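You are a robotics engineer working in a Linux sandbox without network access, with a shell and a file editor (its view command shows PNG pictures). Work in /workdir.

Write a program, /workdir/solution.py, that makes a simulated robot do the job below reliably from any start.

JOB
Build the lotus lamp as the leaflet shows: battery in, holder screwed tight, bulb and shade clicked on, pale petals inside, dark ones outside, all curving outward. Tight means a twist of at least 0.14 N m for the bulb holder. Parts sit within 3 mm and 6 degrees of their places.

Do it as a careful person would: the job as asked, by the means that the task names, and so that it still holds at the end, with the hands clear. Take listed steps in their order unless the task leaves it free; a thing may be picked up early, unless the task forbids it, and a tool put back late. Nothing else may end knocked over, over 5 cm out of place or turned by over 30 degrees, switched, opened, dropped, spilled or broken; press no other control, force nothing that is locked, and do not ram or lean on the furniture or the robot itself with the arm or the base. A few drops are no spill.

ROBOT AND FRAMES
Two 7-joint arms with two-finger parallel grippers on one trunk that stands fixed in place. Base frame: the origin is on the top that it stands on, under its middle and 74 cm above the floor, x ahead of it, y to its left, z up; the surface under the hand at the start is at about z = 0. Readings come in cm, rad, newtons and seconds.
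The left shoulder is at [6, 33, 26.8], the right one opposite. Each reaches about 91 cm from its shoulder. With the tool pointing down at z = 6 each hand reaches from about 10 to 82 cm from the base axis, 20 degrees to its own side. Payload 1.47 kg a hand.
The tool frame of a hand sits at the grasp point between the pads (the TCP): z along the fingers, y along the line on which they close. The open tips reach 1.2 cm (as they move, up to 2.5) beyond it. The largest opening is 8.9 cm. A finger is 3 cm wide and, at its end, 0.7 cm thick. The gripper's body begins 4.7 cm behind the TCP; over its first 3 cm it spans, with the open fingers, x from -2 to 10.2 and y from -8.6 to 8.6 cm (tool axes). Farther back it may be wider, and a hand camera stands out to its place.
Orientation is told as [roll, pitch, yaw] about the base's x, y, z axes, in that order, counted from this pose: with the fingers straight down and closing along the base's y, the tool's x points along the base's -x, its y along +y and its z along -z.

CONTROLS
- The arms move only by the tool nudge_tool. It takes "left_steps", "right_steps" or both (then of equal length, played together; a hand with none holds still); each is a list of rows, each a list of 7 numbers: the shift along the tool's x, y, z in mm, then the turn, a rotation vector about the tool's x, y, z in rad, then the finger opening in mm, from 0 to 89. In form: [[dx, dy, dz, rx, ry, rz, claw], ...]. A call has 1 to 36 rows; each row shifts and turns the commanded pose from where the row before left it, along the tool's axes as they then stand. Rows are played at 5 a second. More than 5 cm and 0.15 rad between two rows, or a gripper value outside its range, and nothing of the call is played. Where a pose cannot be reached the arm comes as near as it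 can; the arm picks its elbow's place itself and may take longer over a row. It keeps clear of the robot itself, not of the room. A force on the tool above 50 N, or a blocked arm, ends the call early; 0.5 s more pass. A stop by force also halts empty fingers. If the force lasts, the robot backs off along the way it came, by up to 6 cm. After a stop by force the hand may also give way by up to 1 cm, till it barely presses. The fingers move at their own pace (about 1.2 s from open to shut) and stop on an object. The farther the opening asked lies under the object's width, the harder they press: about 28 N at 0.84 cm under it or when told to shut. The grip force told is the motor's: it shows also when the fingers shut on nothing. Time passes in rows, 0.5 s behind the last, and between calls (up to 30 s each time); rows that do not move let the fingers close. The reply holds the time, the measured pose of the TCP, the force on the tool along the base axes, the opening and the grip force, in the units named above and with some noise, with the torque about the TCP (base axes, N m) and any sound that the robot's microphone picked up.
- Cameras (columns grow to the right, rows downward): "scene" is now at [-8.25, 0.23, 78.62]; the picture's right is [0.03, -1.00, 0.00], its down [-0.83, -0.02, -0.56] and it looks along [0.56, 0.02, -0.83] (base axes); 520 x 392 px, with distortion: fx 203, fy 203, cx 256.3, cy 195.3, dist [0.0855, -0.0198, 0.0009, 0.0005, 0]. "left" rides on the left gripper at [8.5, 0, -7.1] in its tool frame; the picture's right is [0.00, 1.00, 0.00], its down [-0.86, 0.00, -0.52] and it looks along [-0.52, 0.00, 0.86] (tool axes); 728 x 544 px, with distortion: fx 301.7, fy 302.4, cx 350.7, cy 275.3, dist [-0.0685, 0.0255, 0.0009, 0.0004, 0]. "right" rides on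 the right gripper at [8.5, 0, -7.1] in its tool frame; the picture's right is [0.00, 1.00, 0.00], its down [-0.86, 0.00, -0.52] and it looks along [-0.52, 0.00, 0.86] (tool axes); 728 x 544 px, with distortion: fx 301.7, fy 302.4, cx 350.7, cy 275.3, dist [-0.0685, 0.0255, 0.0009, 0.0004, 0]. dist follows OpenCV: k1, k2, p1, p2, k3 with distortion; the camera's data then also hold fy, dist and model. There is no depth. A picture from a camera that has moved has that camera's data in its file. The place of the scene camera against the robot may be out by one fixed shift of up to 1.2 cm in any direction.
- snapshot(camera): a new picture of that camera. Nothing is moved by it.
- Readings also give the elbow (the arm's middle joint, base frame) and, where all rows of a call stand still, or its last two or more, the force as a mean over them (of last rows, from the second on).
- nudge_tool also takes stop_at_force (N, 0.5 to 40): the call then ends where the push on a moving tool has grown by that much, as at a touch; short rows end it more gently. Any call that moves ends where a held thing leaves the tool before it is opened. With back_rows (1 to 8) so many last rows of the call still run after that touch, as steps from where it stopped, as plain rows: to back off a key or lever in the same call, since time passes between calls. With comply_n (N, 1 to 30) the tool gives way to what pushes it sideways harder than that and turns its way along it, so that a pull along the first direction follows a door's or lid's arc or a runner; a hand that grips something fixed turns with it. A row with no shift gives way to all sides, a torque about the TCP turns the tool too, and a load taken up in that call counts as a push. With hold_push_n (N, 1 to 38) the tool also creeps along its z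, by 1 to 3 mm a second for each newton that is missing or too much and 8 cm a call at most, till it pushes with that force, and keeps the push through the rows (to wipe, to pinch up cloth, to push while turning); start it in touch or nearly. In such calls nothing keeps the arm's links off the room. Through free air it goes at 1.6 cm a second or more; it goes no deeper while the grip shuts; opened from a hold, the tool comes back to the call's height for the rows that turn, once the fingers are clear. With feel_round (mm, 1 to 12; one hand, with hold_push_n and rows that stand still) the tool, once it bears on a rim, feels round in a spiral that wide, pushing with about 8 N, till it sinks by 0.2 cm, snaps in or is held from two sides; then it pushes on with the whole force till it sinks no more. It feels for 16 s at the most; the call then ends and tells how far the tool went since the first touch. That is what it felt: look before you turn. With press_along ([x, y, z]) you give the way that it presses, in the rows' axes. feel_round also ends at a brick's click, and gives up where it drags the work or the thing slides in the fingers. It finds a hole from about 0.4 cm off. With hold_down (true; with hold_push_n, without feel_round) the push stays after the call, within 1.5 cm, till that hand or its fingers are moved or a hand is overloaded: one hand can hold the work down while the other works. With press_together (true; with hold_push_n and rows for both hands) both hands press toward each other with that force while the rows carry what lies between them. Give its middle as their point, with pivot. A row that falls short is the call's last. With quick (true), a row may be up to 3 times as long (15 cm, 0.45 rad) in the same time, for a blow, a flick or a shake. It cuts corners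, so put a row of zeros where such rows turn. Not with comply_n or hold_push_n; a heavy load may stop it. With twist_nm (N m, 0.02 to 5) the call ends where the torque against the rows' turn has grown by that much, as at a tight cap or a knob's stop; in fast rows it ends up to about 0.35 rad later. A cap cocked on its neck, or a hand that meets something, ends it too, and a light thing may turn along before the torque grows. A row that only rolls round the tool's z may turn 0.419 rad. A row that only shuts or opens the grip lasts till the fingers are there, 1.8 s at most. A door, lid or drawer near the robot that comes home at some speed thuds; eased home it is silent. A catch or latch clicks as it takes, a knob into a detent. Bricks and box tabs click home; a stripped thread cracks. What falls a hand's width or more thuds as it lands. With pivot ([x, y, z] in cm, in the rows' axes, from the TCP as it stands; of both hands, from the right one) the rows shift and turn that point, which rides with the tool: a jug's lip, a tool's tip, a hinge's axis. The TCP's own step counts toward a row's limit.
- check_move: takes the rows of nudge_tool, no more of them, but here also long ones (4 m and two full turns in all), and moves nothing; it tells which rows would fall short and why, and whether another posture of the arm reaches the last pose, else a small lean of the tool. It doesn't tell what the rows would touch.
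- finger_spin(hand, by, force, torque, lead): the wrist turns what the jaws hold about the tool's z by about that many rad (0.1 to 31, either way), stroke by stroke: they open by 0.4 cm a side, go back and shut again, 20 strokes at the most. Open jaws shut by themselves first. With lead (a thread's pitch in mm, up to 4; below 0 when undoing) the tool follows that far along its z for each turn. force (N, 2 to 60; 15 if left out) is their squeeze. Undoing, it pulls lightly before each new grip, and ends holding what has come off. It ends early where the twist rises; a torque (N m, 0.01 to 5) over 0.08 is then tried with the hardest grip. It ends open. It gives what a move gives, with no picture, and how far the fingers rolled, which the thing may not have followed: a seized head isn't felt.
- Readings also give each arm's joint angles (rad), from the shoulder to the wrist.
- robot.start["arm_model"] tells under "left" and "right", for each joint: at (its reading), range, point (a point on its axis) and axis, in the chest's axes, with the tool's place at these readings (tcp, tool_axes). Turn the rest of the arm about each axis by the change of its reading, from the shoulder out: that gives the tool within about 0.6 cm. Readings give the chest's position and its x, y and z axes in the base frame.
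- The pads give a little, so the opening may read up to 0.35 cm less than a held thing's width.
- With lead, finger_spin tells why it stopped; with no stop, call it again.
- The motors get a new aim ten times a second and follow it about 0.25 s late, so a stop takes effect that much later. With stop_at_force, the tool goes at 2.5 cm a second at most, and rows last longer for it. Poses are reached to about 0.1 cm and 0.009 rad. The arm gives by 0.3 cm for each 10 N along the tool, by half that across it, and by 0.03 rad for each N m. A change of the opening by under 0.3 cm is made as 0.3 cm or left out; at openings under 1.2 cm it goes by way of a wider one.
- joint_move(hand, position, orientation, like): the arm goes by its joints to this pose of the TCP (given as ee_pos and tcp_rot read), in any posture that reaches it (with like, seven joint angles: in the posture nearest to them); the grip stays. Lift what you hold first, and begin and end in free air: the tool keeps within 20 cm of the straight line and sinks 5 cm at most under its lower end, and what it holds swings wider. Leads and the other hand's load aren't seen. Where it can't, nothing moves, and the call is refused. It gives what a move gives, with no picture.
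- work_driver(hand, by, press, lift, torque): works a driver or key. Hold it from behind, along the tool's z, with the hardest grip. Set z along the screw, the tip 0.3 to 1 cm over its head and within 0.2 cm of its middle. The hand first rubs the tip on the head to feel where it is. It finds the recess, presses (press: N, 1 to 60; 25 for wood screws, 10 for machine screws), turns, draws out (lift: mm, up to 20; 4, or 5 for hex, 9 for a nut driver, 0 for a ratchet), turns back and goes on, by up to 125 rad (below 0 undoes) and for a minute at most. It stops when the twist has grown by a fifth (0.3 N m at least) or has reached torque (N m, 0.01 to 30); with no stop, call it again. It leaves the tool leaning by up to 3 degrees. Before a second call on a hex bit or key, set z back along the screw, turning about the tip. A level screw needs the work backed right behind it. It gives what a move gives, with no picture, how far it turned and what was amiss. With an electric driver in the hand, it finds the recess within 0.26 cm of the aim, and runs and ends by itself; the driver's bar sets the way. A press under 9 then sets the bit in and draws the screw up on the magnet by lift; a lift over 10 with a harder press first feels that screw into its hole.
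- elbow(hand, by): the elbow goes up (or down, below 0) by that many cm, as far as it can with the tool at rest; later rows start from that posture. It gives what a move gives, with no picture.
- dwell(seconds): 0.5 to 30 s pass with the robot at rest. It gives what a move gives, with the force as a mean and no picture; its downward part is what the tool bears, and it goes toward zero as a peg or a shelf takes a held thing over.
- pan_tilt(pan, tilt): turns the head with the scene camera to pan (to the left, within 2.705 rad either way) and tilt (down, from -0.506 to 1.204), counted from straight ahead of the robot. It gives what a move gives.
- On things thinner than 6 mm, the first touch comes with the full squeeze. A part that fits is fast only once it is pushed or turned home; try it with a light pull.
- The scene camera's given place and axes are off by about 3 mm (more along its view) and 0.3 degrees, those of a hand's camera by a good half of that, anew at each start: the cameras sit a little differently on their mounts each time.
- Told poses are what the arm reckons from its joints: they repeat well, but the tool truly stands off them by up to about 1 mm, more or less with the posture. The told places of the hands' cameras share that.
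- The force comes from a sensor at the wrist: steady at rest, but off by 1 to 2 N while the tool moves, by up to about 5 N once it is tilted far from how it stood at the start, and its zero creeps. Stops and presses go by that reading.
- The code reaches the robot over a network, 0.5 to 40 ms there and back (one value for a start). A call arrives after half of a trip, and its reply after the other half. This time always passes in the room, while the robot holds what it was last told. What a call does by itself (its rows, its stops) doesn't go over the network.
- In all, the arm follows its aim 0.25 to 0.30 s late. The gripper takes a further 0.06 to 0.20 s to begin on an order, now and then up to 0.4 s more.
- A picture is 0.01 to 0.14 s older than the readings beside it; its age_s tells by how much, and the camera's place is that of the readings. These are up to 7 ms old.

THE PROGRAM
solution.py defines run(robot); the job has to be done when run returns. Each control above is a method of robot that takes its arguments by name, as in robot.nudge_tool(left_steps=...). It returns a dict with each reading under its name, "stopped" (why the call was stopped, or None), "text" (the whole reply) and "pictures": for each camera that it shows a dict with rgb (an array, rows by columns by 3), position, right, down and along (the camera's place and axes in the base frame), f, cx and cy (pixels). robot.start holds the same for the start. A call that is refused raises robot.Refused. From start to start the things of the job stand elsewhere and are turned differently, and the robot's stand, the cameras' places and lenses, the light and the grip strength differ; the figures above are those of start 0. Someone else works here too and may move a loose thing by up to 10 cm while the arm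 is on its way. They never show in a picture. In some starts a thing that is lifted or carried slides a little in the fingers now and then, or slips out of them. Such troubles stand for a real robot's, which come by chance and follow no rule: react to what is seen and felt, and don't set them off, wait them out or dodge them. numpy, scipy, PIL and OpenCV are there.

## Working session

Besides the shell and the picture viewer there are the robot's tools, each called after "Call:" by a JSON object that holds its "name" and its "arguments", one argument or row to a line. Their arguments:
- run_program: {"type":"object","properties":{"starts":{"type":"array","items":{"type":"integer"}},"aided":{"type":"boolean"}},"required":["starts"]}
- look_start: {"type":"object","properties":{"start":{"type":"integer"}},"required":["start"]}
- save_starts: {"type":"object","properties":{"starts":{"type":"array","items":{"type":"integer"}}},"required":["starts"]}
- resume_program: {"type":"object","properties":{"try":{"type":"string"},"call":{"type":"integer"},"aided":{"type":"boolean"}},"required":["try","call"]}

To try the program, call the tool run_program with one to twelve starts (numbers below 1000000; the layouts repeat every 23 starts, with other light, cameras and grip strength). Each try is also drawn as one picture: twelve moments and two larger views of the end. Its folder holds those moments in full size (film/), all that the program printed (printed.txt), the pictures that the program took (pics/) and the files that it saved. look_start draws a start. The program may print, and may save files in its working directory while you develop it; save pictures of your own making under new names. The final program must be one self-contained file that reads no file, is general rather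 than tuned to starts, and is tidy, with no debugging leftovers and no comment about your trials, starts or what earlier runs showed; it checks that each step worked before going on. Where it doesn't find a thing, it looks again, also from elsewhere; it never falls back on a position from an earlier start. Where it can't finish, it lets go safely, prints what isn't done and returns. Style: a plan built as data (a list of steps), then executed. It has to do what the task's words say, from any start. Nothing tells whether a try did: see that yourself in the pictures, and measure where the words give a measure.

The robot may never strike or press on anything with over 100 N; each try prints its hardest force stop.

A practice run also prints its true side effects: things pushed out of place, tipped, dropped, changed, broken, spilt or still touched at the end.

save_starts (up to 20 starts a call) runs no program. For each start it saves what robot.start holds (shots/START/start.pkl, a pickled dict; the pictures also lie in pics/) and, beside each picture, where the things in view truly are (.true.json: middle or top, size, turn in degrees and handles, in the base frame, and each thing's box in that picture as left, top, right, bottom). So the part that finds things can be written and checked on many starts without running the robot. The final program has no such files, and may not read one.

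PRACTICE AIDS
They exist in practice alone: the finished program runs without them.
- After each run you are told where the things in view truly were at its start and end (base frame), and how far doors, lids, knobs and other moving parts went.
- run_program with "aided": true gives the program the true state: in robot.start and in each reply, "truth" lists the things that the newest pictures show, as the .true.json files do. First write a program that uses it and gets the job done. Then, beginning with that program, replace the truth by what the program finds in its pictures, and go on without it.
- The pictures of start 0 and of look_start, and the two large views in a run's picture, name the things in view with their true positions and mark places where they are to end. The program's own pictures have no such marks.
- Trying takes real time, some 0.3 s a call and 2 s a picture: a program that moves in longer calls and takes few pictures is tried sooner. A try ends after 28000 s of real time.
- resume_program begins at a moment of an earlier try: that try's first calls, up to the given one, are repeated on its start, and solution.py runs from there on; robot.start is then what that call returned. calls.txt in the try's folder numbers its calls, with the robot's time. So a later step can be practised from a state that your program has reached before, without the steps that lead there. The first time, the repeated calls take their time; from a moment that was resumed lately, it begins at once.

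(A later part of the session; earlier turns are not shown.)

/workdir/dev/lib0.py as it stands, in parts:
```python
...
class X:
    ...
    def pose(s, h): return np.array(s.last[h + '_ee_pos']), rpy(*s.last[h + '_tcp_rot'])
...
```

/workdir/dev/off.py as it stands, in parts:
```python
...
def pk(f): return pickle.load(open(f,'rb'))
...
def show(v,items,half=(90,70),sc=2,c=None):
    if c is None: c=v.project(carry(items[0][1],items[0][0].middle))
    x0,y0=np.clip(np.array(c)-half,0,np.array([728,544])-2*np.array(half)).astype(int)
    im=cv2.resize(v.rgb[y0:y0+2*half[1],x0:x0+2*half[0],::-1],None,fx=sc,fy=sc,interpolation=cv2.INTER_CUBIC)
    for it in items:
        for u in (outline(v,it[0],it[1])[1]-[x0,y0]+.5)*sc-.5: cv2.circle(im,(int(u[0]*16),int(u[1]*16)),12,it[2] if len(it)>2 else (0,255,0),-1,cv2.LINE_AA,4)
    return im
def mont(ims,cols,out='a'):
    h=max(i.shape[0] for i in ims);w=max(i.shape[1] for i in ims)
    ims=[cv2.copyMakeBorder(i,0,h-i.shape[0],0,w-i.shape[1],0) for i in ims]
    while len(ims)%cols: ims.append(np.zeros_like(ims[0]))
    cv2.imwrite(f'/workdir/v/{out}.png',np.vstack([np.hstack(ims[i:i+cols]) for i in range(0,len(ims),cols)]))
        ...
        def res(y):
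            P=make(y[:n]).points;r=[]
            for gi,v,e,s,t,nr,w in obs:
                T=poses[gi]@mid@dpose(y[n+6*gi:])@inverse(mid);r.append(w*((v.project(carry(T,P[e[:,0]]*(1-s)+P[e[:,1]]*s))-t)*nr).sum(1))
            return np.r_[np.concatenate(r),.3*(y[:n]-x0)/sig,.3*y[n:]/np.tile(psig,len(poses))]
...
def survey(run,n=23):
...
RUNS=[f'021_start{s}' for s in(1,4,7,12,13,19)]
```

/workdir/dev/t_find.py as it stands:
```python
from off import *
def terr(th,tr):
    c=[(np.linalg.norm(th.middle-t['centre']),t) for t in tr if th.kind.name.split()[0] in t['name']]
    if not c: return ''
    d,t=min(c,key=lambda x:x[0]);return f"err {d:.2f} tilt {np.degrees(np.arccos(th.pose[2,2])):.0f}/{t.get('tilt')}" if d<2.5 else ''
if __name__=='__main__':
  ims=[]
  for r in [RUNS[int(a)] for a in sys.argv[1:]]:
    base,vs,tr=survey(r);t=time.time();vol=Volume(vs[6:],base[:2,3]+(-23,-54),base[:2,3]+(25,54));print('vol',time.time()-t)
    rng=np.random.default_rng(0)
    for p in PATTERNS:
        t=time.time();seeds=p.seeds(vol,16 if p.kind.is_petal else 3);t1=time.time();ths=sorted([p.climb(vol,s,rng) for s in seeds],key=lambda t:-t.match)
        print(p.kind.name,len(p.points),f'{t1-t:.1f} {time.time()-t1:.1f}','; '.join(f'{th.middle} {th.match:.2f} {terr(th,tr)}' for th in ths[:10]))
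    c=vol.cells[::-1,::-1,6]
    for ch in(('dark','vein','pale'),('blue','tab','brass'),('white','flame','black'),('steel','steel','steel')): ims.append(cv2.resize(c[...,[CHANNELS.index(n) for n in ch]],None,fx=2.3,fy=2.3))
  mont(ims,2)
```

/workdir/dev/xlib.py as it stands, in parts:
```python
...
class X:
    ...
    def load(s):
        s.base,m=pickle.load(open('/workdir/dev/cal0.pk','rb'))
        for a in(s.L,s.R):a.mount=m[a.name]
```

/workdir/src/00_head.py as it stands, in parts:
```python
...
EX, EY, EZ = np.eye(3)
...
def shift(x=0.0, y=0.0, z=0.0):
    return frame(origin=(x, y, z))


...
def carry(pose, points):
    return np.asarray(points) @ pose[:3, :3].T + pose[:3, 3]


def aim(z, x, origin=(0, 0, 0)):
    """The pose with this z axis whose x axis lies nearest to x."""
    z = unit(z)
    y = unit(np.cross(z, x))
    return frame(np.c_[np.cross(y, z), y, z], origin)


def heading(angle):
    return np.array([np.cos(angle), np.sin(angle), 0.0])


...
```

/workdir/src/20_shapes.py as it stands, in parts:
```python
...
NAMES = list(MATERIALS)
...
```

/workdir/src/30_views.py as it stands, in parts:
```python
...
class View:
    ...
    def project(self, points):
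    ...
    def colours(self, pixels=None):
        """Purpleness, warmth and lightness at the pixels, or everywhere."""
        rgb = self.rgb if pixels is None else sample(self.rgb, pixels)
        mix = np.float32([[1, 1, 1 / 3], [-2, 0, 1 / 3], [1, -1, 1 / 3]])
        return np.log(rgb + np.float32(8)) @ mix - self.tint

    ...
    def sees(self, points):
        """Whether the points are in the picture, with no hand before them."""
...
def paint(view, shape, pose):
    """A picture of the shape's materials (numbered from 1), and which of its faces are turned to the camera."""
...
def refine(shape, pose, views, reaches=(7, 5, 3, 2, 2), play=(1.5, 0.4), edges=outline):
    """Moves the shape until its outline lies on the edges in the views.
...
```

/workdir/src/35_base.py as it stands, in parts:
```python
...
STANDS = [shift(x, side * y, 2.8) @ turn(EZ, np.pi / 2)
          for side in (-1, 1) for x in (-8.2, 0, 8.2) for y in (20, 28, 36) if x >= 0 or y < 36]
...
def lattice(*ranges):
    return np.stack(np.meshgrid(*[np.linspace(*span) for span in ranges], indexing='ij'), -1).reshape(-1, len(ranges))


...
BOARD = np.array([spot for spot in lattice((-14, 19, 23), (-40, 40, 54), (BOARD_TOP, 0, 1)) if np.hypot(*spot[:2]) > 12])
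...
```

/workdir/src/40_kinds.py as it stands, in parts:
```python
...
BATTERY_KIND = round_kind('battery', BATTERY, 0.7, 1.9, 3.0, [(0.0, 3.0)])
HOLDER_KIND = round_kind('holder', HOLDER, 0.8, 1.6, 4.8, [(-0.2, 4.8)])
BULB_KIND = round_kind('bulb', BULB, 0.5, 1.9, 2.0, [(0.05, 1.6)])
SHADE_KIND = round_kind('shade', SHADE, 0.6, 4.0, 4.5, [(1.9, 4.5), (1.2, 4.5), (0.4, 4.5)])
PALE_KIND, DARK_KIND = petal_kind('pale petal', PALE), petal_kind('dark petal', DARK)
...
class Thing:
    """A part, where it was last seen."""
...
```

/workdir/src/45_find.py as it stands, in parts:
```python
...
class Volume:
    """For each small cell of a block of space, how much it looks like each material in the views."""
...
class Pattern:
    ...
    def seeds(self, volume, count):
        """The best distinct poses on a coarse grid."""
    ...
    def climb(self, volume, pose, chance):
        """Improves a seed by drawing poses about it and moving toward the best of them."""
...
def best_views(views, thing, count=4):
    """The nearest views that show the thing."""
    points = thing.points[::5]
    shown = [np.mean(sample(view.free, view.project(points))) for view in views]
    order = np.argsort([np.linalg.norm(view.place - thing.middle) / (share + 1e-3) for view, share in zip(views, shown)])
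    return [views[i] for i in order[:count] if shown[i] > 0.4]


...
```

View /workdir/v/a.png

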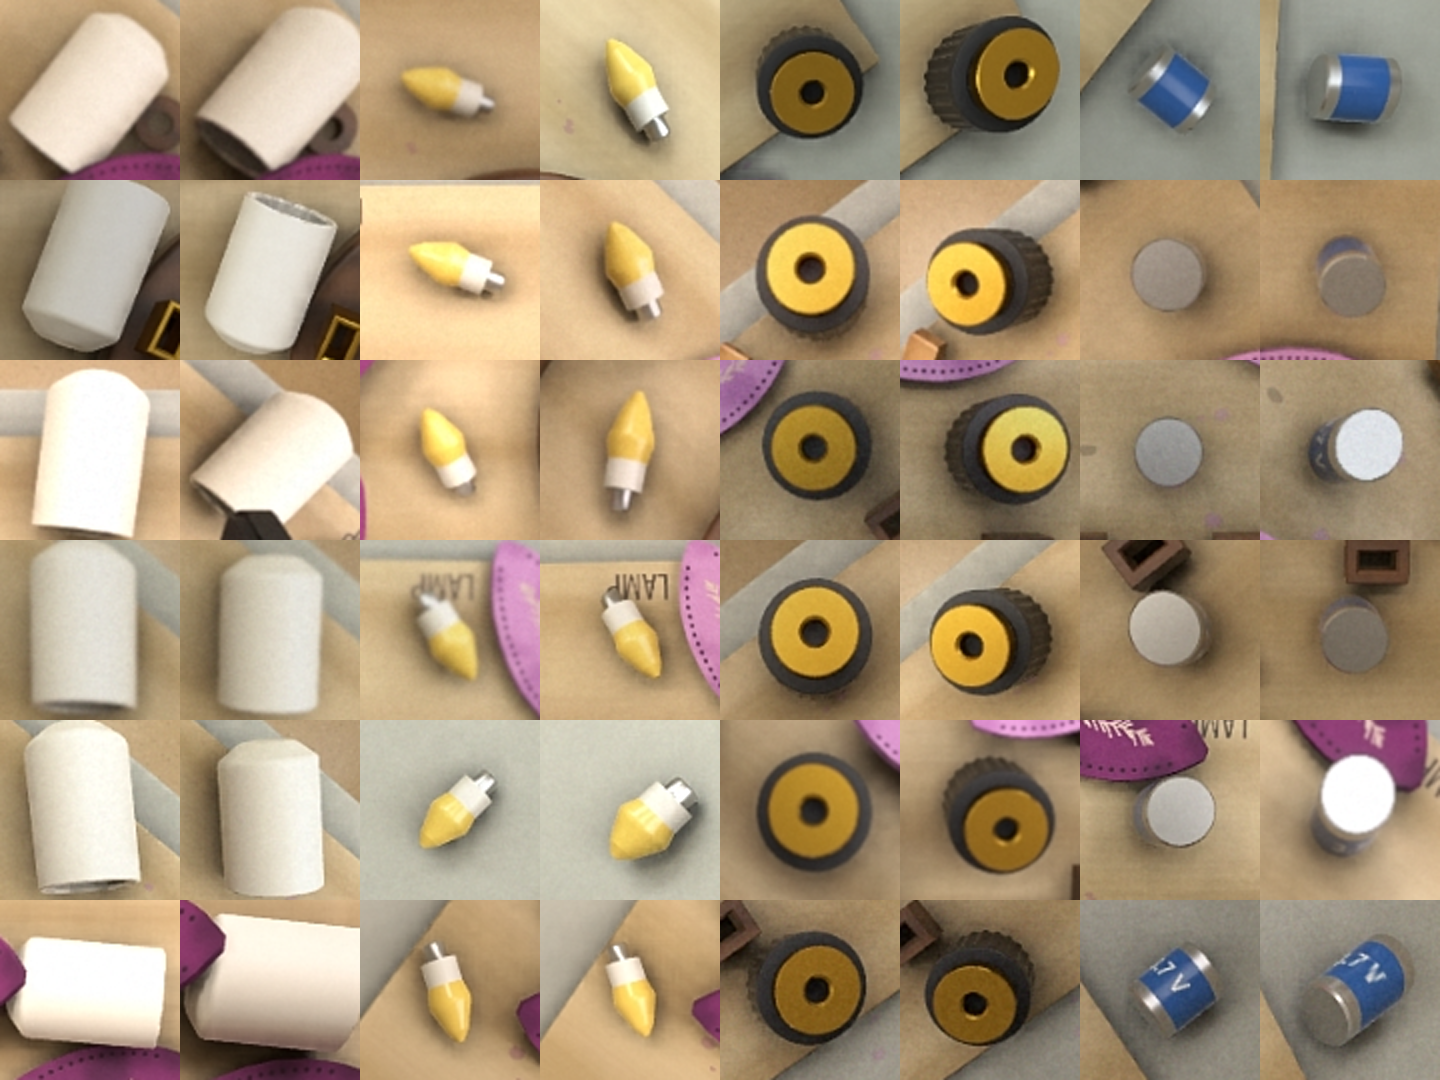

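```bash
cd /workdir/dev && cat > t_lab.py <<'E'
from off import *
from t_find import terr
RP={1:((202,73),(348,80),(640,268)),4:((309,130),(419,61),(565,32)),7:((318,38),(284,174),(620,76)),12:((156,50),(379,56),(570,44)),13:((177,41),(44,80),(477,138)),19:((309,72),(109,217),(587,257))}
ims=[];out={}
for r in RUNS:
    base,vs,tr=survey(r);n=int(r.split('start')[1]);ths=[]
    bat=[t for t in tr if 'batt' in t['name']][0]
    sp=[carry(base,(24-py/7,54-px/7,2.5)) for px,py in RP[n]]+[np.array(bat['centre'])]
    for k,s in zip((SHADE_KIND,BULB_KIND,HOLDER_KIND,BATTERY_KIND),sp):
        up=k is HOLDER_KIND or (k is BATTERY_KIND and bat['tilt']==0)
        if k is not BATTERY_KIND: s[2]={SHADE_KIND:3.1,BULB_KIND:1.6,HOLDER_KIND:2.8}[k]
        th=Thing(k,shift(*(s-k.shape.middle)));bv=best_views(vs[6:],th,4);res=[]
        for a in ([0] if up else np.arange(0,6.2,.4)):
            T=shift(*s)@(np.eye(4) if up else aim(heading(a),EZ))@shift(*-k.shape.middle)
            T,sup=refine(k.shape,T,bv,(12,8,5,3,2,2),(1.5,1.5,1.5,.02,.02,.01) if up else (1.5,.3));res.append((sup,T))
        sup,T=max(res,key=lambda x:x[0]);ths.append(Thing(k,T,sup));print(r,k.name,round(sup,2),ths[-1].middle,T[:3,2],np.round(sorted(x[0] for x in res)[::-1][:5],2))
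        for v in bv[:2]: ims.append(show(v,[(k.shape,T)],(45,45)))
    vol=Volume(vs[6:],base[:2,3]+(-23,-54),base[:2,3]+(25,54));rng=np.random.default_rng(0);c=[]
    for p in PATTERNS[:4]: c+=[p.climb(vol,s,rng) for s in p.seeds(vol,16)]
    for t in tr:
        if 'petal' not in t['name']: continue
        cc=[x for x in c if x.kind.name.split()[0] in t['name'] and np.linalg.norm(x.middle-t['centre'])<1.2 and abs(np.degrees(np.arccos(x.pose[2,2]))-t['tilt'])<15]
        if not cc: print('  miss',t);continue
        th=max(cc,key=lambda x:x.match);th.pose,th.support=refine(th.kind.shape,th.pose,best_views(vs[6:],th,4));ths.append(th)
    print('  ',' | '.join(f'{t.support:.2f} {terr(t,tr)}' for t in ths[4:]))
    out[r]=[(t.kind.name,t.pose,t.support) for t in ths]
pickle.dump(out,open('lab.pk','wb'))
mont(ims,8)
E
time python3 t_lab.py
```

```text
021_start1 shade 0.51 [57.97 27.1   3.18] [ 1.  0. -0.] [0.51 0.51 0.51 0.41 0.4 ]
021_start1 bulb 0.36 [57.11  6.31  1.92] [0.33 0.94 0.05] [0.36 0.36 0.33 0.31 0.3 ]
021_start1 holder 0.58 [ 30.39 -35.49   2.91] [ 0. -0.  1.] [0.58]
021_start1 battery 0.51 [ 48.36 -42.38   1.34] [-0.06 -1.   -0.04] [0.51 0.5  0.5  0.5  0.5 ]
  miss {'name': 'dark lamp petal', 'centre': [50.1, 30.0, 7.1], 'size': [5.4, 4.8, 12.6], 'yaw': 90.0, 'tilt': 2, 'foot_top_z': [0.8, 13.5]}
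   0.89 err 0.27 tilt 108/106 | 0.88 err 0.26 tilt 107/106 | 0.88 err 0.26 tilt 107/106 | 0.72 err 0.32 tilt 108/106 | 0.89 err 0.17 tilt 110/109 | 0.92 err 0.24 tilt 106/106 | 0.84 err 0.18 tilt 107/106 | 0.83 err 0.25 tilt 108/107 | 0.52 err 0.36 tilt 76/75 | 0.64 err 0.43 tilt 75/75 | 0.57 err 0.45 tilt 68/68 | 0.66 err 0.43 tilt 67/69 | 0.66 err 0.34 tilt 67/67 | 0.64 err 0.32 tilt 52/52
021_start4 shade 0.74 [49.44 12.15  3.15] [-0.94  0.34 -0.  ] [0.74 0.71 0.7  0.53 0.48]
021_start4 bulb 0.54 [59.54 -3.97  1.98] [0.33 0.93 0.13] [0.54 0.53 0.53 0.52 0.51]
021_start4 holder 0.41 [ 62.95 -24.54   3.18] [0. 0. 1.] [0.41]
021_start4 battery 0.34 [ 37.32 -34.01   2.63] [0. 0. 1.] [0.34]
  miss {'name': 'dark lamp petal', 'centre': [55.5, 21.8, 3.0], 'size': [5.4, 4.8, 12.6], 'yaw': 102.0, 'tilt': 58, 'foot_top_z': [-2.4, 8.4]}
  miss {'name': 'dark lamp petal', 'centre': [41.8, 38.0, 7.1], 'size': [5.4, 4.8, 12.6], 'yaw': 90.0, 'tilt': 2, 'foot_top_z': [0.8, 13.5]}
   0.76 err 0.27 tilt 102/101 | 0.78 err 0.20 tilt 108/107 | 0.84 err 0.19 tilt 106/106 | 0.82 err 0.10 tilt 110/108 | 0.88 err 0.21 tilt 102/102 | 0.86 err 0.20 tilt 107/106 | 0.81 err 0.27 tilt 107/106 | 0.84 err 0.10 tilt 96/96 | 0.68 err 0.10 tilt 58/58 | 0.71 err 0.16 tilt 67/68 | 0.70 err 0.15 tilt 70/69 | 0.77 err 0.15 tilt 77/76 | 0.62 err 0.24 tilt 69/69
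021_start7 shade 0.54 [62.19  5.76  3.01] [ 0.99 -0.12 -0.01] [0.54 0.54 0.53 0.53 0.35]
021_start7 bulb 0.61 [43.05 10.64  1.92] [0.88 0.46 0.06] [0.61 0.61 0.61 0.61 0.61]
021_start7 holder 0.46 [ 57.35 -37.95   3.11] [-0. -0.  1.] [0.46]
021_start7 battery 0.25 [ 57.13 -27.38   2.48] [ 0. -0.  1.] [0.25]
  miss {'name': 'dark lamp petal', 'centre': [50.1, 25.0, 7.1], 'size': [5.4, 4.8, 12.6], 'yaw': 90.0, 'tilt': 2, 'foot_top_z': [0.8, 13.5]}
  miss {'name': 'dark lamp petal', 'centre': [41.9, 17.0, 7.1], 'size': [5.4, 4.8, 12.6], 'yaw': 90.0, 'tilt': 2, 'foot_top_z': [0.8, 13.5]}
  miss {'name': 'dark lamp petal', 'centre': [33.7, 17.0, 7.1], 'size': [5.4, 4.8, 12.6], 'yaw': 90.0, 'tilt': 2, 'foot_top_z': [0.8, 13.5]}
   0.80 err 0.18 tilt 106/107 | 0.87 err 0.08 tilt 103/102 | 0.80 err 0.31 tilt 108/106 | 0.85 err 0.07 tilt 95/95 | 0.85 err 0.17 tilt 112/112 | 0.87 err 0.08 tilt 111/109 | 0.86 err 0.10 tilt 96/96 | 0.83 err 0.11 tilt 108/106 | 0.67 err 0.17 tilt 57/59 | 0.74 err 0.25 tilt 75/74 | 0.45 err 0.13 tilt 55/56 | 0.68 err 0.13 tilt 62/62
021_start12 shade 0.55 [60.8  33.87  3.06] [0.8  0.61 0.  ] [0.55 0.55 0.54 0.39 0.39]
021_start12 bulb 0.56 [59.94  1.88  2.  ] [-0.86 -0.49  0.14] [0.56 0.55 0.55 0.55 0.55]
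021_start12 holder 0.43 [ 61.31 -25.33   3.1 ] [-0.  0.  1.] [0.43]
021_start12 battery 0.32 [ 40.69 -32.88   2.65] [0. 0. 1.] [0.32]
  miss {'name': 'dark lamp petal', 'centre': [41.9, 30.0, 7.1], 'size': [5.4, 4.8, 12.6], 'yaw': 90.0, 'tilt': 2, 'foot_top_z': [0.8, 13.5]}
   0.82 err 0.11 tilt 76/77 | 0.89 err 0.13 tilt 96/95 | 0.87 err 0.11 tilt 113/111 | 0.89 err 0.10 tilt 107/106 | 0.75 err 0.29 tilt 108/107 | 0.87 err 0.10 tilt 113/112 | 0.80 err 0.07 tilt 90/89 | 0.88 err 0.08 tilt 108/107 | 0.57 err 0.11 tilt 61/63 | 0.57 err 0.16 tilt 66/67 | 0.70 err 0.13 tilt 76/75 | 0.66 err 0.09 tilt 78/77 | 0.63 err 0.01 tilt 79/78 | 0.68 err 0.07 tilt 66/66
021_start13 shade 0.54 [61.88 31.08  3.12] [0.72 0.69 0.02] [0.54 0.54 0.42 0.38 0.37]
021_start13 bulb 0.65 [56.81 50.08  1.21] [-0.99  0.1   0.12] [0.65 0.64 0.63 0.6  0.56]
021_start13 holder 0.54 [ 48.22 -12.24   3.03] [-0.   -0.01  1.  ] [0.54]
021_start13 battery 0.34 [58.    4.49  2.69] [-0.  0.  1.] [0.34]
  miss {'name': 'dark lamp petal', 'centre': [50.0, 30.0, 7.1], 'size': [5.4, 4.8, 12.6], 'yaw': 90.0, 'tilt': 2, 'foot_top_z': [0.8, 13.5]}
  miss {'name': 'dark lamp petal', 'centre': [33.6, 22.0, 7.1], 'size': [5.4, 4.8, 12.6], 'yaw': 90.0, 'tilt': 2, 'foot_top_z': [0.8, 13.5]}
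   0.84 err 0.21 tilt 107/106 | 0.87 err 0.19 tilt 93/93 | 0.90 err 0.07 tilt 112/111 | 0.80 err 0.22 tilt 79/78 | 0.83 err 0.27 tilt 107/106 | 0.76 err 0.11 tilt 73/74 | 0.87 err 0.15 tilt 107/106 | 0.85 err 0.15 tilt 113/112 | 0.76 err 0.16 tilt 51/51 | 0.65 err 0.19 tilt 66/67 | 0.69 err 0.22 tilt 65/64 | 0.63 err 0.16 tilt 62/62 | 0.63 err 0.24 tilt 66/66
021_start19 shade 0.61 [57.63  7.07  3.09] [ 0.09  1.   -0.  ] [0.61 0.61 0.6  0.59 0.53]
021_start19 bulb 0.72 [36.83 35.49  1.85] [-0.55 -0.82  0.12] [0.72 0.72 0.71 0.71 0.71]
021_start19 holder 0.54 [ 31.58 -32.72   3.15] [ 0.01 -0.    1.  ] [0.54]
021_start19 battery 0.45 [ 33.97 -47.24   1.58] [ 0.04 -1.   -0.03] [0.45 0.45 0.45 0.44 0.44]
  miss {'name': 'pale lamp petal', 'centre': [58.5, -10.2, 1.5], 'size': [4.4, 3.0, 11.4], 'yaw': 106.0, 'tilt': 107, 'foot_top_z': [-1.9, 4.8]}
   0.90 err 0.26 tilt 95/95 | 0.87 err 0.24 tilt 94/93 | 0.76 err 0.22 tilt 95/94 | 0.81 err 0.19 tilt 91/91 | 0.57 err 0.18 tilt 95/96 | 0.89 err 0.20 tilt 102/102 | 0.89 err 0.24 tilt 101/102 | 0.64 err 0.12 tilt 69/69 | 0.75 err 0.14 tilt 66/66 | 0.74 err 0.10 tilt 62/62 | 0.74 err 0.11 tilt 64/64 | 0.74 err 0.06 tilt 51/53 | 0.79 err 0.12 tilt 68/68 | 0.77 err 0.07 tilt 73/72
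real	0m53.352s
user	1m3.346s
sys	0m0.520s
```

View /workdir/v/a.png

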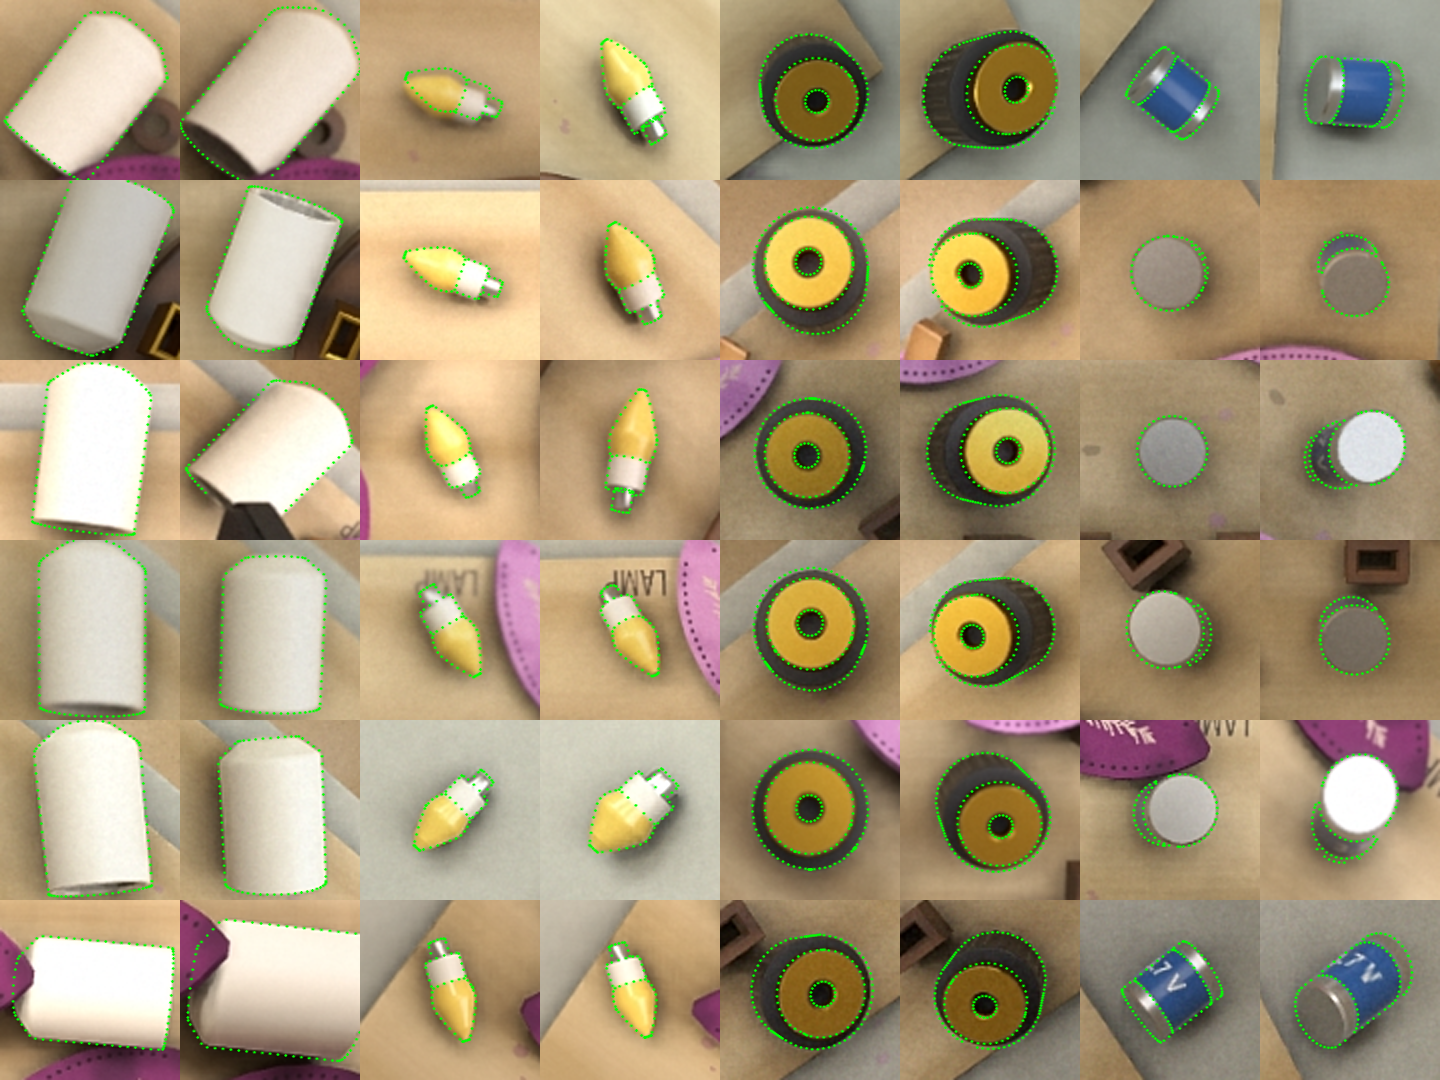

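```bash
cd /workdir/dev && cat > t_col.py <<'E'
from off import *
KINDS={k.name:k for k in (SHADE_KIND,BULB_KIND,HOLDER_KIND,BATTERY_KIND,PALE_KIND,DARK_KIND)}
lab=pk('lab.pk');D={}
for r in RUNS:
    base,vs,tr=survey(r);ths=[Thing(KINDS[n],T) for n,T,s in lab[r]]
    for v in vs[6:]:
        col=v.colours();img=np.zeros(v.free.shape,np.int32);names={}
        for i,t in sorted(enumerate(ths),key=lambda x:x[1].middle[2]):
            if not v.sees(t.middle[None])[0]: continue
            p=paint(v,t.kind.shape,t.pose)[0].astype(np.int32);img=np.where(p>0,p+100*i,img)
        for code in np.unique(img)[1:]:
            m=cv2.erode(((img==code)*v.free).astype(np.uint8),np.ones((3,3)))>0;t=ths[code//100]
            if m.sum()>15 and np.linalg.norm(t.middle-v.place)<42: D.setdefault((t.kind.name.split()[0],NAMES[code%100-1]),[]).append(col[m][np.random.randint(0,m.sum(),60)])
        for nm,P in(('board',BOARD),('table',lattice((-20,20,20),(-52,-46,4),(0,0,1))),('table',lattice((-20,20,20),(46,52,4),(0,0,1))),('stand',np.concatenate([carry(s,[(1.1,0,0),(-1.1,0,0)]) for s in STANDS]))):
            P=carry(base,P);P=P[v.sees(P)&(np.linalg.norm(P-v.place,axis=1)<40)]
            if len(P)>3: D.setdefault(('bg',nm),[]).append(v.colours(v.project(P))[np.random.randint(0,len(P),60)])
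pickle.dump(D,open('col.pk','wb'))
for k,x in sorted(D.items()):
    a=np.concatenate(x);print(k,len(x),*[np.percentile(a[:,i],[3,15,50,85,97]) for i in range(3)])
W=700;im=np.full((W,2*W,3),255,np.uint8);cols={'pale':(255,120,255),'dark':(120,0,120),'tab':(0,120,255),'brass':(0,150,150),'flame':(0,230,230),'blue':(255,0,0),'white':(255,220,0),'steel':(128,128,128),'black':(0,0,0),'board':(0,200,0),'table':(150,230,150),'stand':(0,0,150)}
for k,x in D.items():
    for c in x:
        c=np.median(c,0);cv2.circle(im,(int((c[0]+1.2)*220),int(W-(c[1]+1)*230)),2,cols[k[1]],-1);cv2.circle(im,(W+int((c[0]+1.2)*220),int(W-(c[2]-3)*230)),2,cols[k[1]],-1)
for a in np.arange(-1,2.1,.5):
    for o in(0,W):cv2.putText(im,f'{a}',(o+int((a+1.2)*220),W-5),0,.4,(0,0,0))
    cv2.putText(im,f'{a}',(0,int(W-(a+1)*230)),0,.4,(0,0,0));cv2.putText(im,f'{a+4}',(W,int(W-(a+1)*230)),0,.4,(0,0,0))
cv2.imwrite('/workdir/v/a.png',im)
E
time python3 t_col.py
```

```text
('battery', 'blue') 34 [-0.06 -0.01  0.06  0.12  0.16] [-0.92 -0.78 -0.22  0.14  0.31] [4.01 4.21 4.43 4.62 4.89]
('battery', 'steel') 36 [-0.12 -0.08 -0.04 -0.01  0.01] [0.01 0.05 0.14 0.24 0.39] [4.52 4.66 4.86 5.43 5.53]
('bg', 'board') 102 [-0.18 -0.15 -0.12  0.62  1.29] [0.1  0.22 0.41 0.5  0.66] [4.   4.5  4.98 5.14 5.23]
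('bg', 'stand') 102 [0.   0.04 0.07 0.61 1.28] [0.12 0.26 0.48 0.6  0.67] [3.93 4.2  4.42 4.64 5.05]
('bg', 'table') 60 [-0.1  -0.09 -0.07 -0.06  0.1 ] [0.1  0.11 0.12 0.14 0.19] [4.62 4.97 5.07 5.17 5.22]
('bulb', 'flame') 45 [-0.61 -0.58 -0.51 -0.36 -0.14] [0.38 0.54 0.79 0.95 1.04] [4.54 4.8  5.07 5.21 5.29]
('bulb', 'steel') 35 [-0.13 -0.09 -0.04  0.    0.06] [0.01 0.07 0.2  0.35 0.45] [4.48 4.66 4.89 5.33 5.46]
('bulb', 'white') 42 [-0.11 -0.08 -0.04 -0.02  0.02] [0.04 0.08 0.14 0.25 0.37] [4.6  4.97 5.29 5.41 5.45]
('dark', 'dark') 215 [0.35 1.01 1.22 1.34 1.39] [0.19 0.21 0.23 0.25 0.3 ] [4.12 4.29 4.45 4.59 5.02]
('dark', 'tab') 195 [-0.22 -0.2  -0.16 -0.09  1.09] [0.25 0.61 0.72 0.81 0.9 ] [4.08 4.5  4.8  4.95 5.04]
('holder', 'black') 36 [-0.23 -0.12 -0.03  0.03  0.07] [0.06 0.1  0.27 0.45 0.67] [3.26 3.59 3.88 4.29 4.57]
('holder', 'brass') 36 [-1.14 -0.85 -0.7  -0.35 -0.12] [0.16 0.47 1.17 1.5  1.99] [3.44 4.18 4.72 5.32 5.43]
('pale', 'pale') 332 [0.3  0.54 0.63 0.73 0.81] [0.08 0.09 0.11 0.14 0.19] [4.66 4.93 5.1  5.21 5.27]
('pale', 'tab') 315 [-0.21 -0.17 -0.13 -0.09  0.04] [0.48 0.6  0.69 0.8  0.9 ] [4.2  4.6  4.86 5.02 5.1 ]
('shade', 'white') 40 [-0.1  -0.07 -0.04 -0.02  0.01] [-0.02  0.06  0.13  0.23  0.36] [4.14 4.9  5.32 5.42 5.46]
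real	0m6.627s
user	0m6.467s
sys	0m0.174s
```

View /workdir/v/a.png

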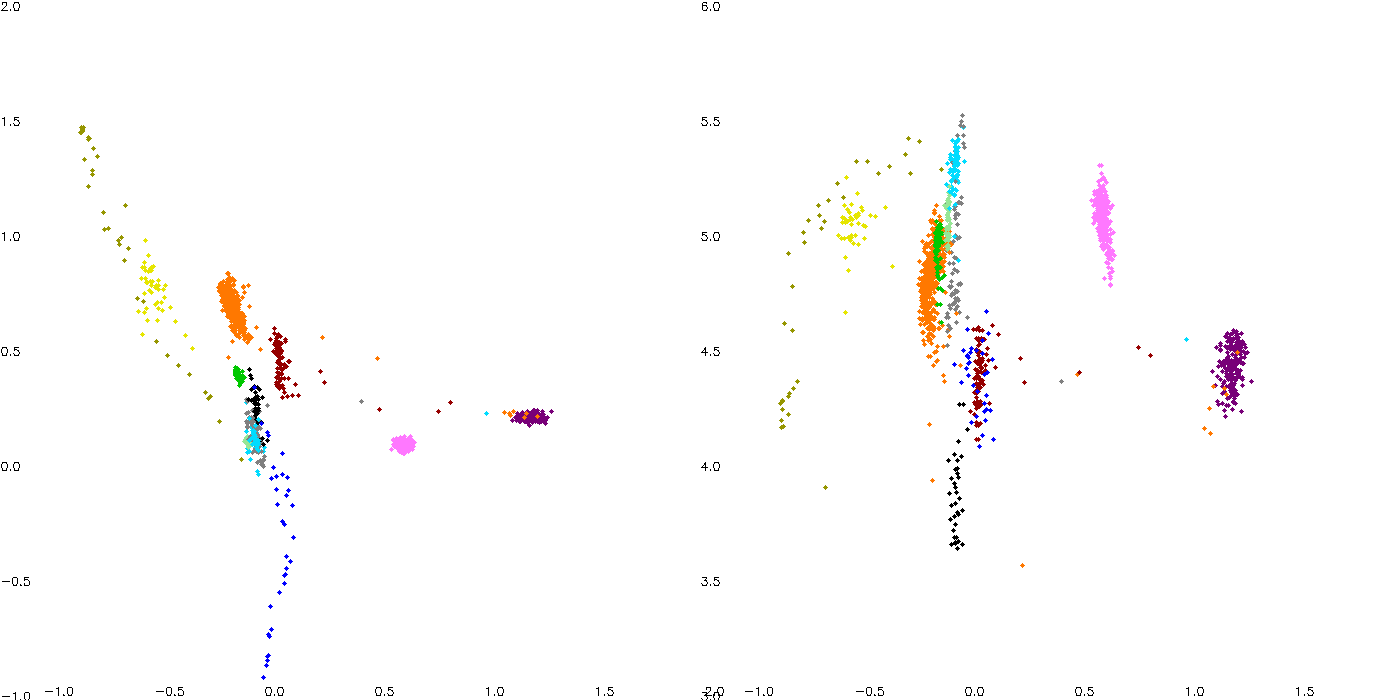

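```bash
cd /workdir && cat dev/x8.py dev/x7.py; grep -E "RES|stopped|heard" runs/018_start0/log.txt | cut -c1-220 | head -40; python3 - <<'E'
import json,glob
for n in range(23):
    tr={}
    for f in glob.glob(f'/workdir/shots/{n}/pics/*.true.json'):
        d=json.load(open(f));d=d if isinstance(d,list) else d.get('things',d)
        for t in d:
            if 'batt' in t['name']: tr=t
    print(n,tr.get('centre'),tr.get('tilt'),end=' | ')
E
```

```text
def press(x,a,tag,F,**k):
    a.play([[0,0,0,0,0,0,a.opening*10]]*8,hold_push_n=F,**k);print('RES',tag,'press',F,a.pose[:3,3],a.force,a.torque,a.width,a.grip_force,x.b.reply.get('heard'),[k for k in x.b.reply if not k.startswith(('left','right'))])
    return 'snap' in x.b.reply['text']
def run(robot):
    x=X(robot);a=x.R;T=a.pose;T[:3,3]=(44.04,-2.96,11.75);a.play([[0,0,-3,0,0,0,12]]);a.target=a.pose;a.grip(3);a.slide(shift(z=3.6)@T,step=1);snap(a,'up');a.grip(0);snap(a,'up2')
    a.feel(shift(z=1.5)@T,3,3,.1);print('RES touch',a.pose[:3,3],a.pose[2,3]-tip_reach(0))
    for F in(10,16,20,23,26,29,32):
        if press(x,a,'tip',F):break
    snap(a,'pressed');a.play([[0,0,-5,0,0,0,0]]*6);a.target=a.pose;a.grip(3);a.slide(T,step=1);a.grip(1.2);z0=a.pose[2,3]
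    for i in range(8):
        a.play([[0,0,-1.5,0,0,0,12]]);print('RES',round(a.pose[2,3]-z0,2),a.force)
        if a.force[2]<-5 or a.pose[2,3]-z0>.6:break
    snap(a,'pull')
def pull(x,a,tag):
    a.target=a.pose;z0=a.pose.copy();print('RES',tag,'start',z0[:3,3],a.force,a.width,a.grip_force)
    for dz in(.15,.3,.45):
        a.slide(shift(z=dz)@z0,step=.1);print('RES',tag,'pull',dz,a.pose[2,3]-z0[2,3],a.force)
        if a.force[2]<-3.5:break
    a.slide(z0,step=.1)
def press(x,a,tag,F):
    a.play([[0,0,0,0,0,0,a.opening*10]]*10,hold_push_n=F);print('RES',tag,'press',F,a.pose[:3,3],a.force,x.b.reply['text'][-200:].replace('\n','|') if 0 else '')
    a.target=a.pose;a.slide(a.pose)
def run(robot):
    x=X(robot);L,R=x.L,x.R;x.load();x.base[2,3]=0;a=R;a.opening=1.2
    x.obs=np.r_[x.obs,carry(x.base@shift(z=4.07),HOLDER.skin),carry(shift(44,25,.9)@turn(EZ,np.pi/2),DARK.skin)];x.b.obstacles=cKDTree(x.obs)
    ring=np.array([(58.4-.0+1.2*np.cos(a),18.5+1.2*np.sin(a),1.8) for a in np.arange(0,6.2,.4)])
    a.play([[0,0,2,0,0,0,12]]);pull(x,a,'b0')
    a.grip(.9)
    for F in(8,14,20,26):
        press(x,a,'bulb',F);pull(x,a,f'b{F}')
    x.leave(a,'bulb');x.measure(a,Thing(BULB_KIND,x.base@shift(z=7.3)),'bulbin');x.park(a)
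    th=Thing(SHADE_KIND,aim((-.48,.88,0),EZ,(61.77,25.9,3.1)));x.measure(L,th,'shade');g=x.pick(L,th,'shade',ring);h=L.held.pose
    L.held.pose=aim(h[:3,2]*(1,0,1),EY,h[:3,3]*(1,0,1));a=hand2(x,L,g,'shade');keep=a.held.pose.copy()
    P=x.over(a,x.base@shift(z=8.07),'shade',7);a.held.pose=keep;H=inverse(keep);a.slide(shift(z=.3)@P@H);a.slide(shift(z=-1.05)@P@H,step=.1);pull(x,a,'s0');a.grip(3.4)
    for F in(8,14,20,26):
        press(x,a,'shade',F);pull(x,a,f's{F}')
    x.leave(a,'shade');x.measure(a,Thing(SHADE_KIND,shift(z=-1)@P),'shadein');x.park(a)
RES p0 moved (np.float64(0.6400949488216418), np.float64(0.11698650758079465)) 0.4057198453392558 [ 63.31 -13.49   2.57] [-0.28 -0.91 -0.3 ]
RES p0 194 grasp [ 0.    1.43 -0.05] [-0.11  0.03 -0.99] 1.6 3.0 2.162113444037175
RES short 0.0
RES grip 1.64 10.8
RES meet 0.38937746963777153 2
RES inhand (np.float64(0.7798136915719559), np.float64(0.08025785761426325)) 0.6353512766751659
RES short 0.0
RES grip 0.43 26.1
RES after (np.float64(0.3823112449632714), np.float64(0.0669862484406155)) 0.707213382379059
RES base [44.02 -3.06 -0.  ] 0.6480441008627895 hold (np.float64(0.024150469312089664), np.float64(0.0015107328657184592)) 0.700838150612021
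RES p0 0.0 part at [-4.56 -0.03  4.69] F [-0.1  0.3  0.1] T [-0.04 -0.05  0.01] w 0.43 26.1
RES p0 -0.3 part at [-4.63 -0.11  4.38] F [-0.2 -1.3  0.6] T [-0.18 -0.07 -0.02] w 0.43 26.7
RES p0 -0.6 part at [-4.61 -0.13  4.13] F [-0.2 -1.8  0.3] T [-0.26 -0.06 -0.04] w 0.43 25.8
RES p0 -0.9 part at [-4.59 -0.12  3.84] F [-0.3 -2.2  0.5] T [-0.29 -0.06 -0.03] w 0.43 26.7
RES p0 -1.2 part at [-4.59 -0.13  3.55] F [-0.4 -2.3  0.7] T [-0.29 -0.1  -0.05] w 0.43 26.9
RES p0 -1.5 part at [-4.6  -0.12  3.27] F [-0.5 -2.5  1.4] T [-0.27 -0.06 -0.04] w 0.43 25.7
RES p0 -1.8 part at [-4.58 -0.13  3.01] F [-0.7 -2.6  1.9] T [-0.22 -0.06 -0.04] w 0.43 26.4
RES p0 -2.1 part at [-4.57 -0.14  3.  ] F [-2.5 -0.8  7.3] T [-0.06 -0.03  0.  ] w 0.43 26.3
RES p0in moved (np.float64(0.7874263972442974), np.float64(0.10975882697400863)) 0.5835332012479851 [39.49 -3.68  3.06] [-0.04  0.05  1.  ]
RES p1 moved (np.float64(0.2039975187719073), np.float64(0.22793418183949282)) 0.4786537302867376 [63.17 -9.85  2.1 ] [-0.42  0.87 -0.26]
RES p1 44 grasp [ 0.    1.73 -0.68] [-0.21 -0.08 -0.97] 1.6 3.0 1.8892706703446005
0 [35.7, -37.6, 2.6] 0 | 1 [48.2, -42.4, 1.5] 90 | 2 [63.0, -26.2, 2.6] 0 | 3 [40.9, -12.5, 2.6] 0 | 4 [37.4, -34.1, 2.6] 0 | 5 [58.8, -41.7, 2.6] 0 | 6 [53.7, -14.3, 2.6] 0 | 7 [57.1, -27.5, 2.6] 0 | 8 [48.0, -21.4, 2.6] 0 | 9 [38.2, -31.7, 2.6] 0 | 10 [55.9, -22.4, 2.6] 0 | 11 [60.1, -3.5, 2.6] 0 | 12 [40.7, -32.9, 2.6] 0 | 13 [58.1, 4.4, 2.6] 0 | 14 [55.5, -16.7, 2.6] 0 | 15 [60.3, 9.9, 2.6] 0 | 16 [61.9, -20.4, 2.6] 0 | 17 [42.0, -11.0, 2.6] 0 | 18 [57.6, 4.5, 2.6] 0 | 19 [34.1, -47.2, 1.5] 90 | 20 [33.3, -26.5, 2.6] 0 | 21 [45.1, -11.4, 2.6] 0 | 22 [58.4, -4.6, 2.6] 0 | 
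```

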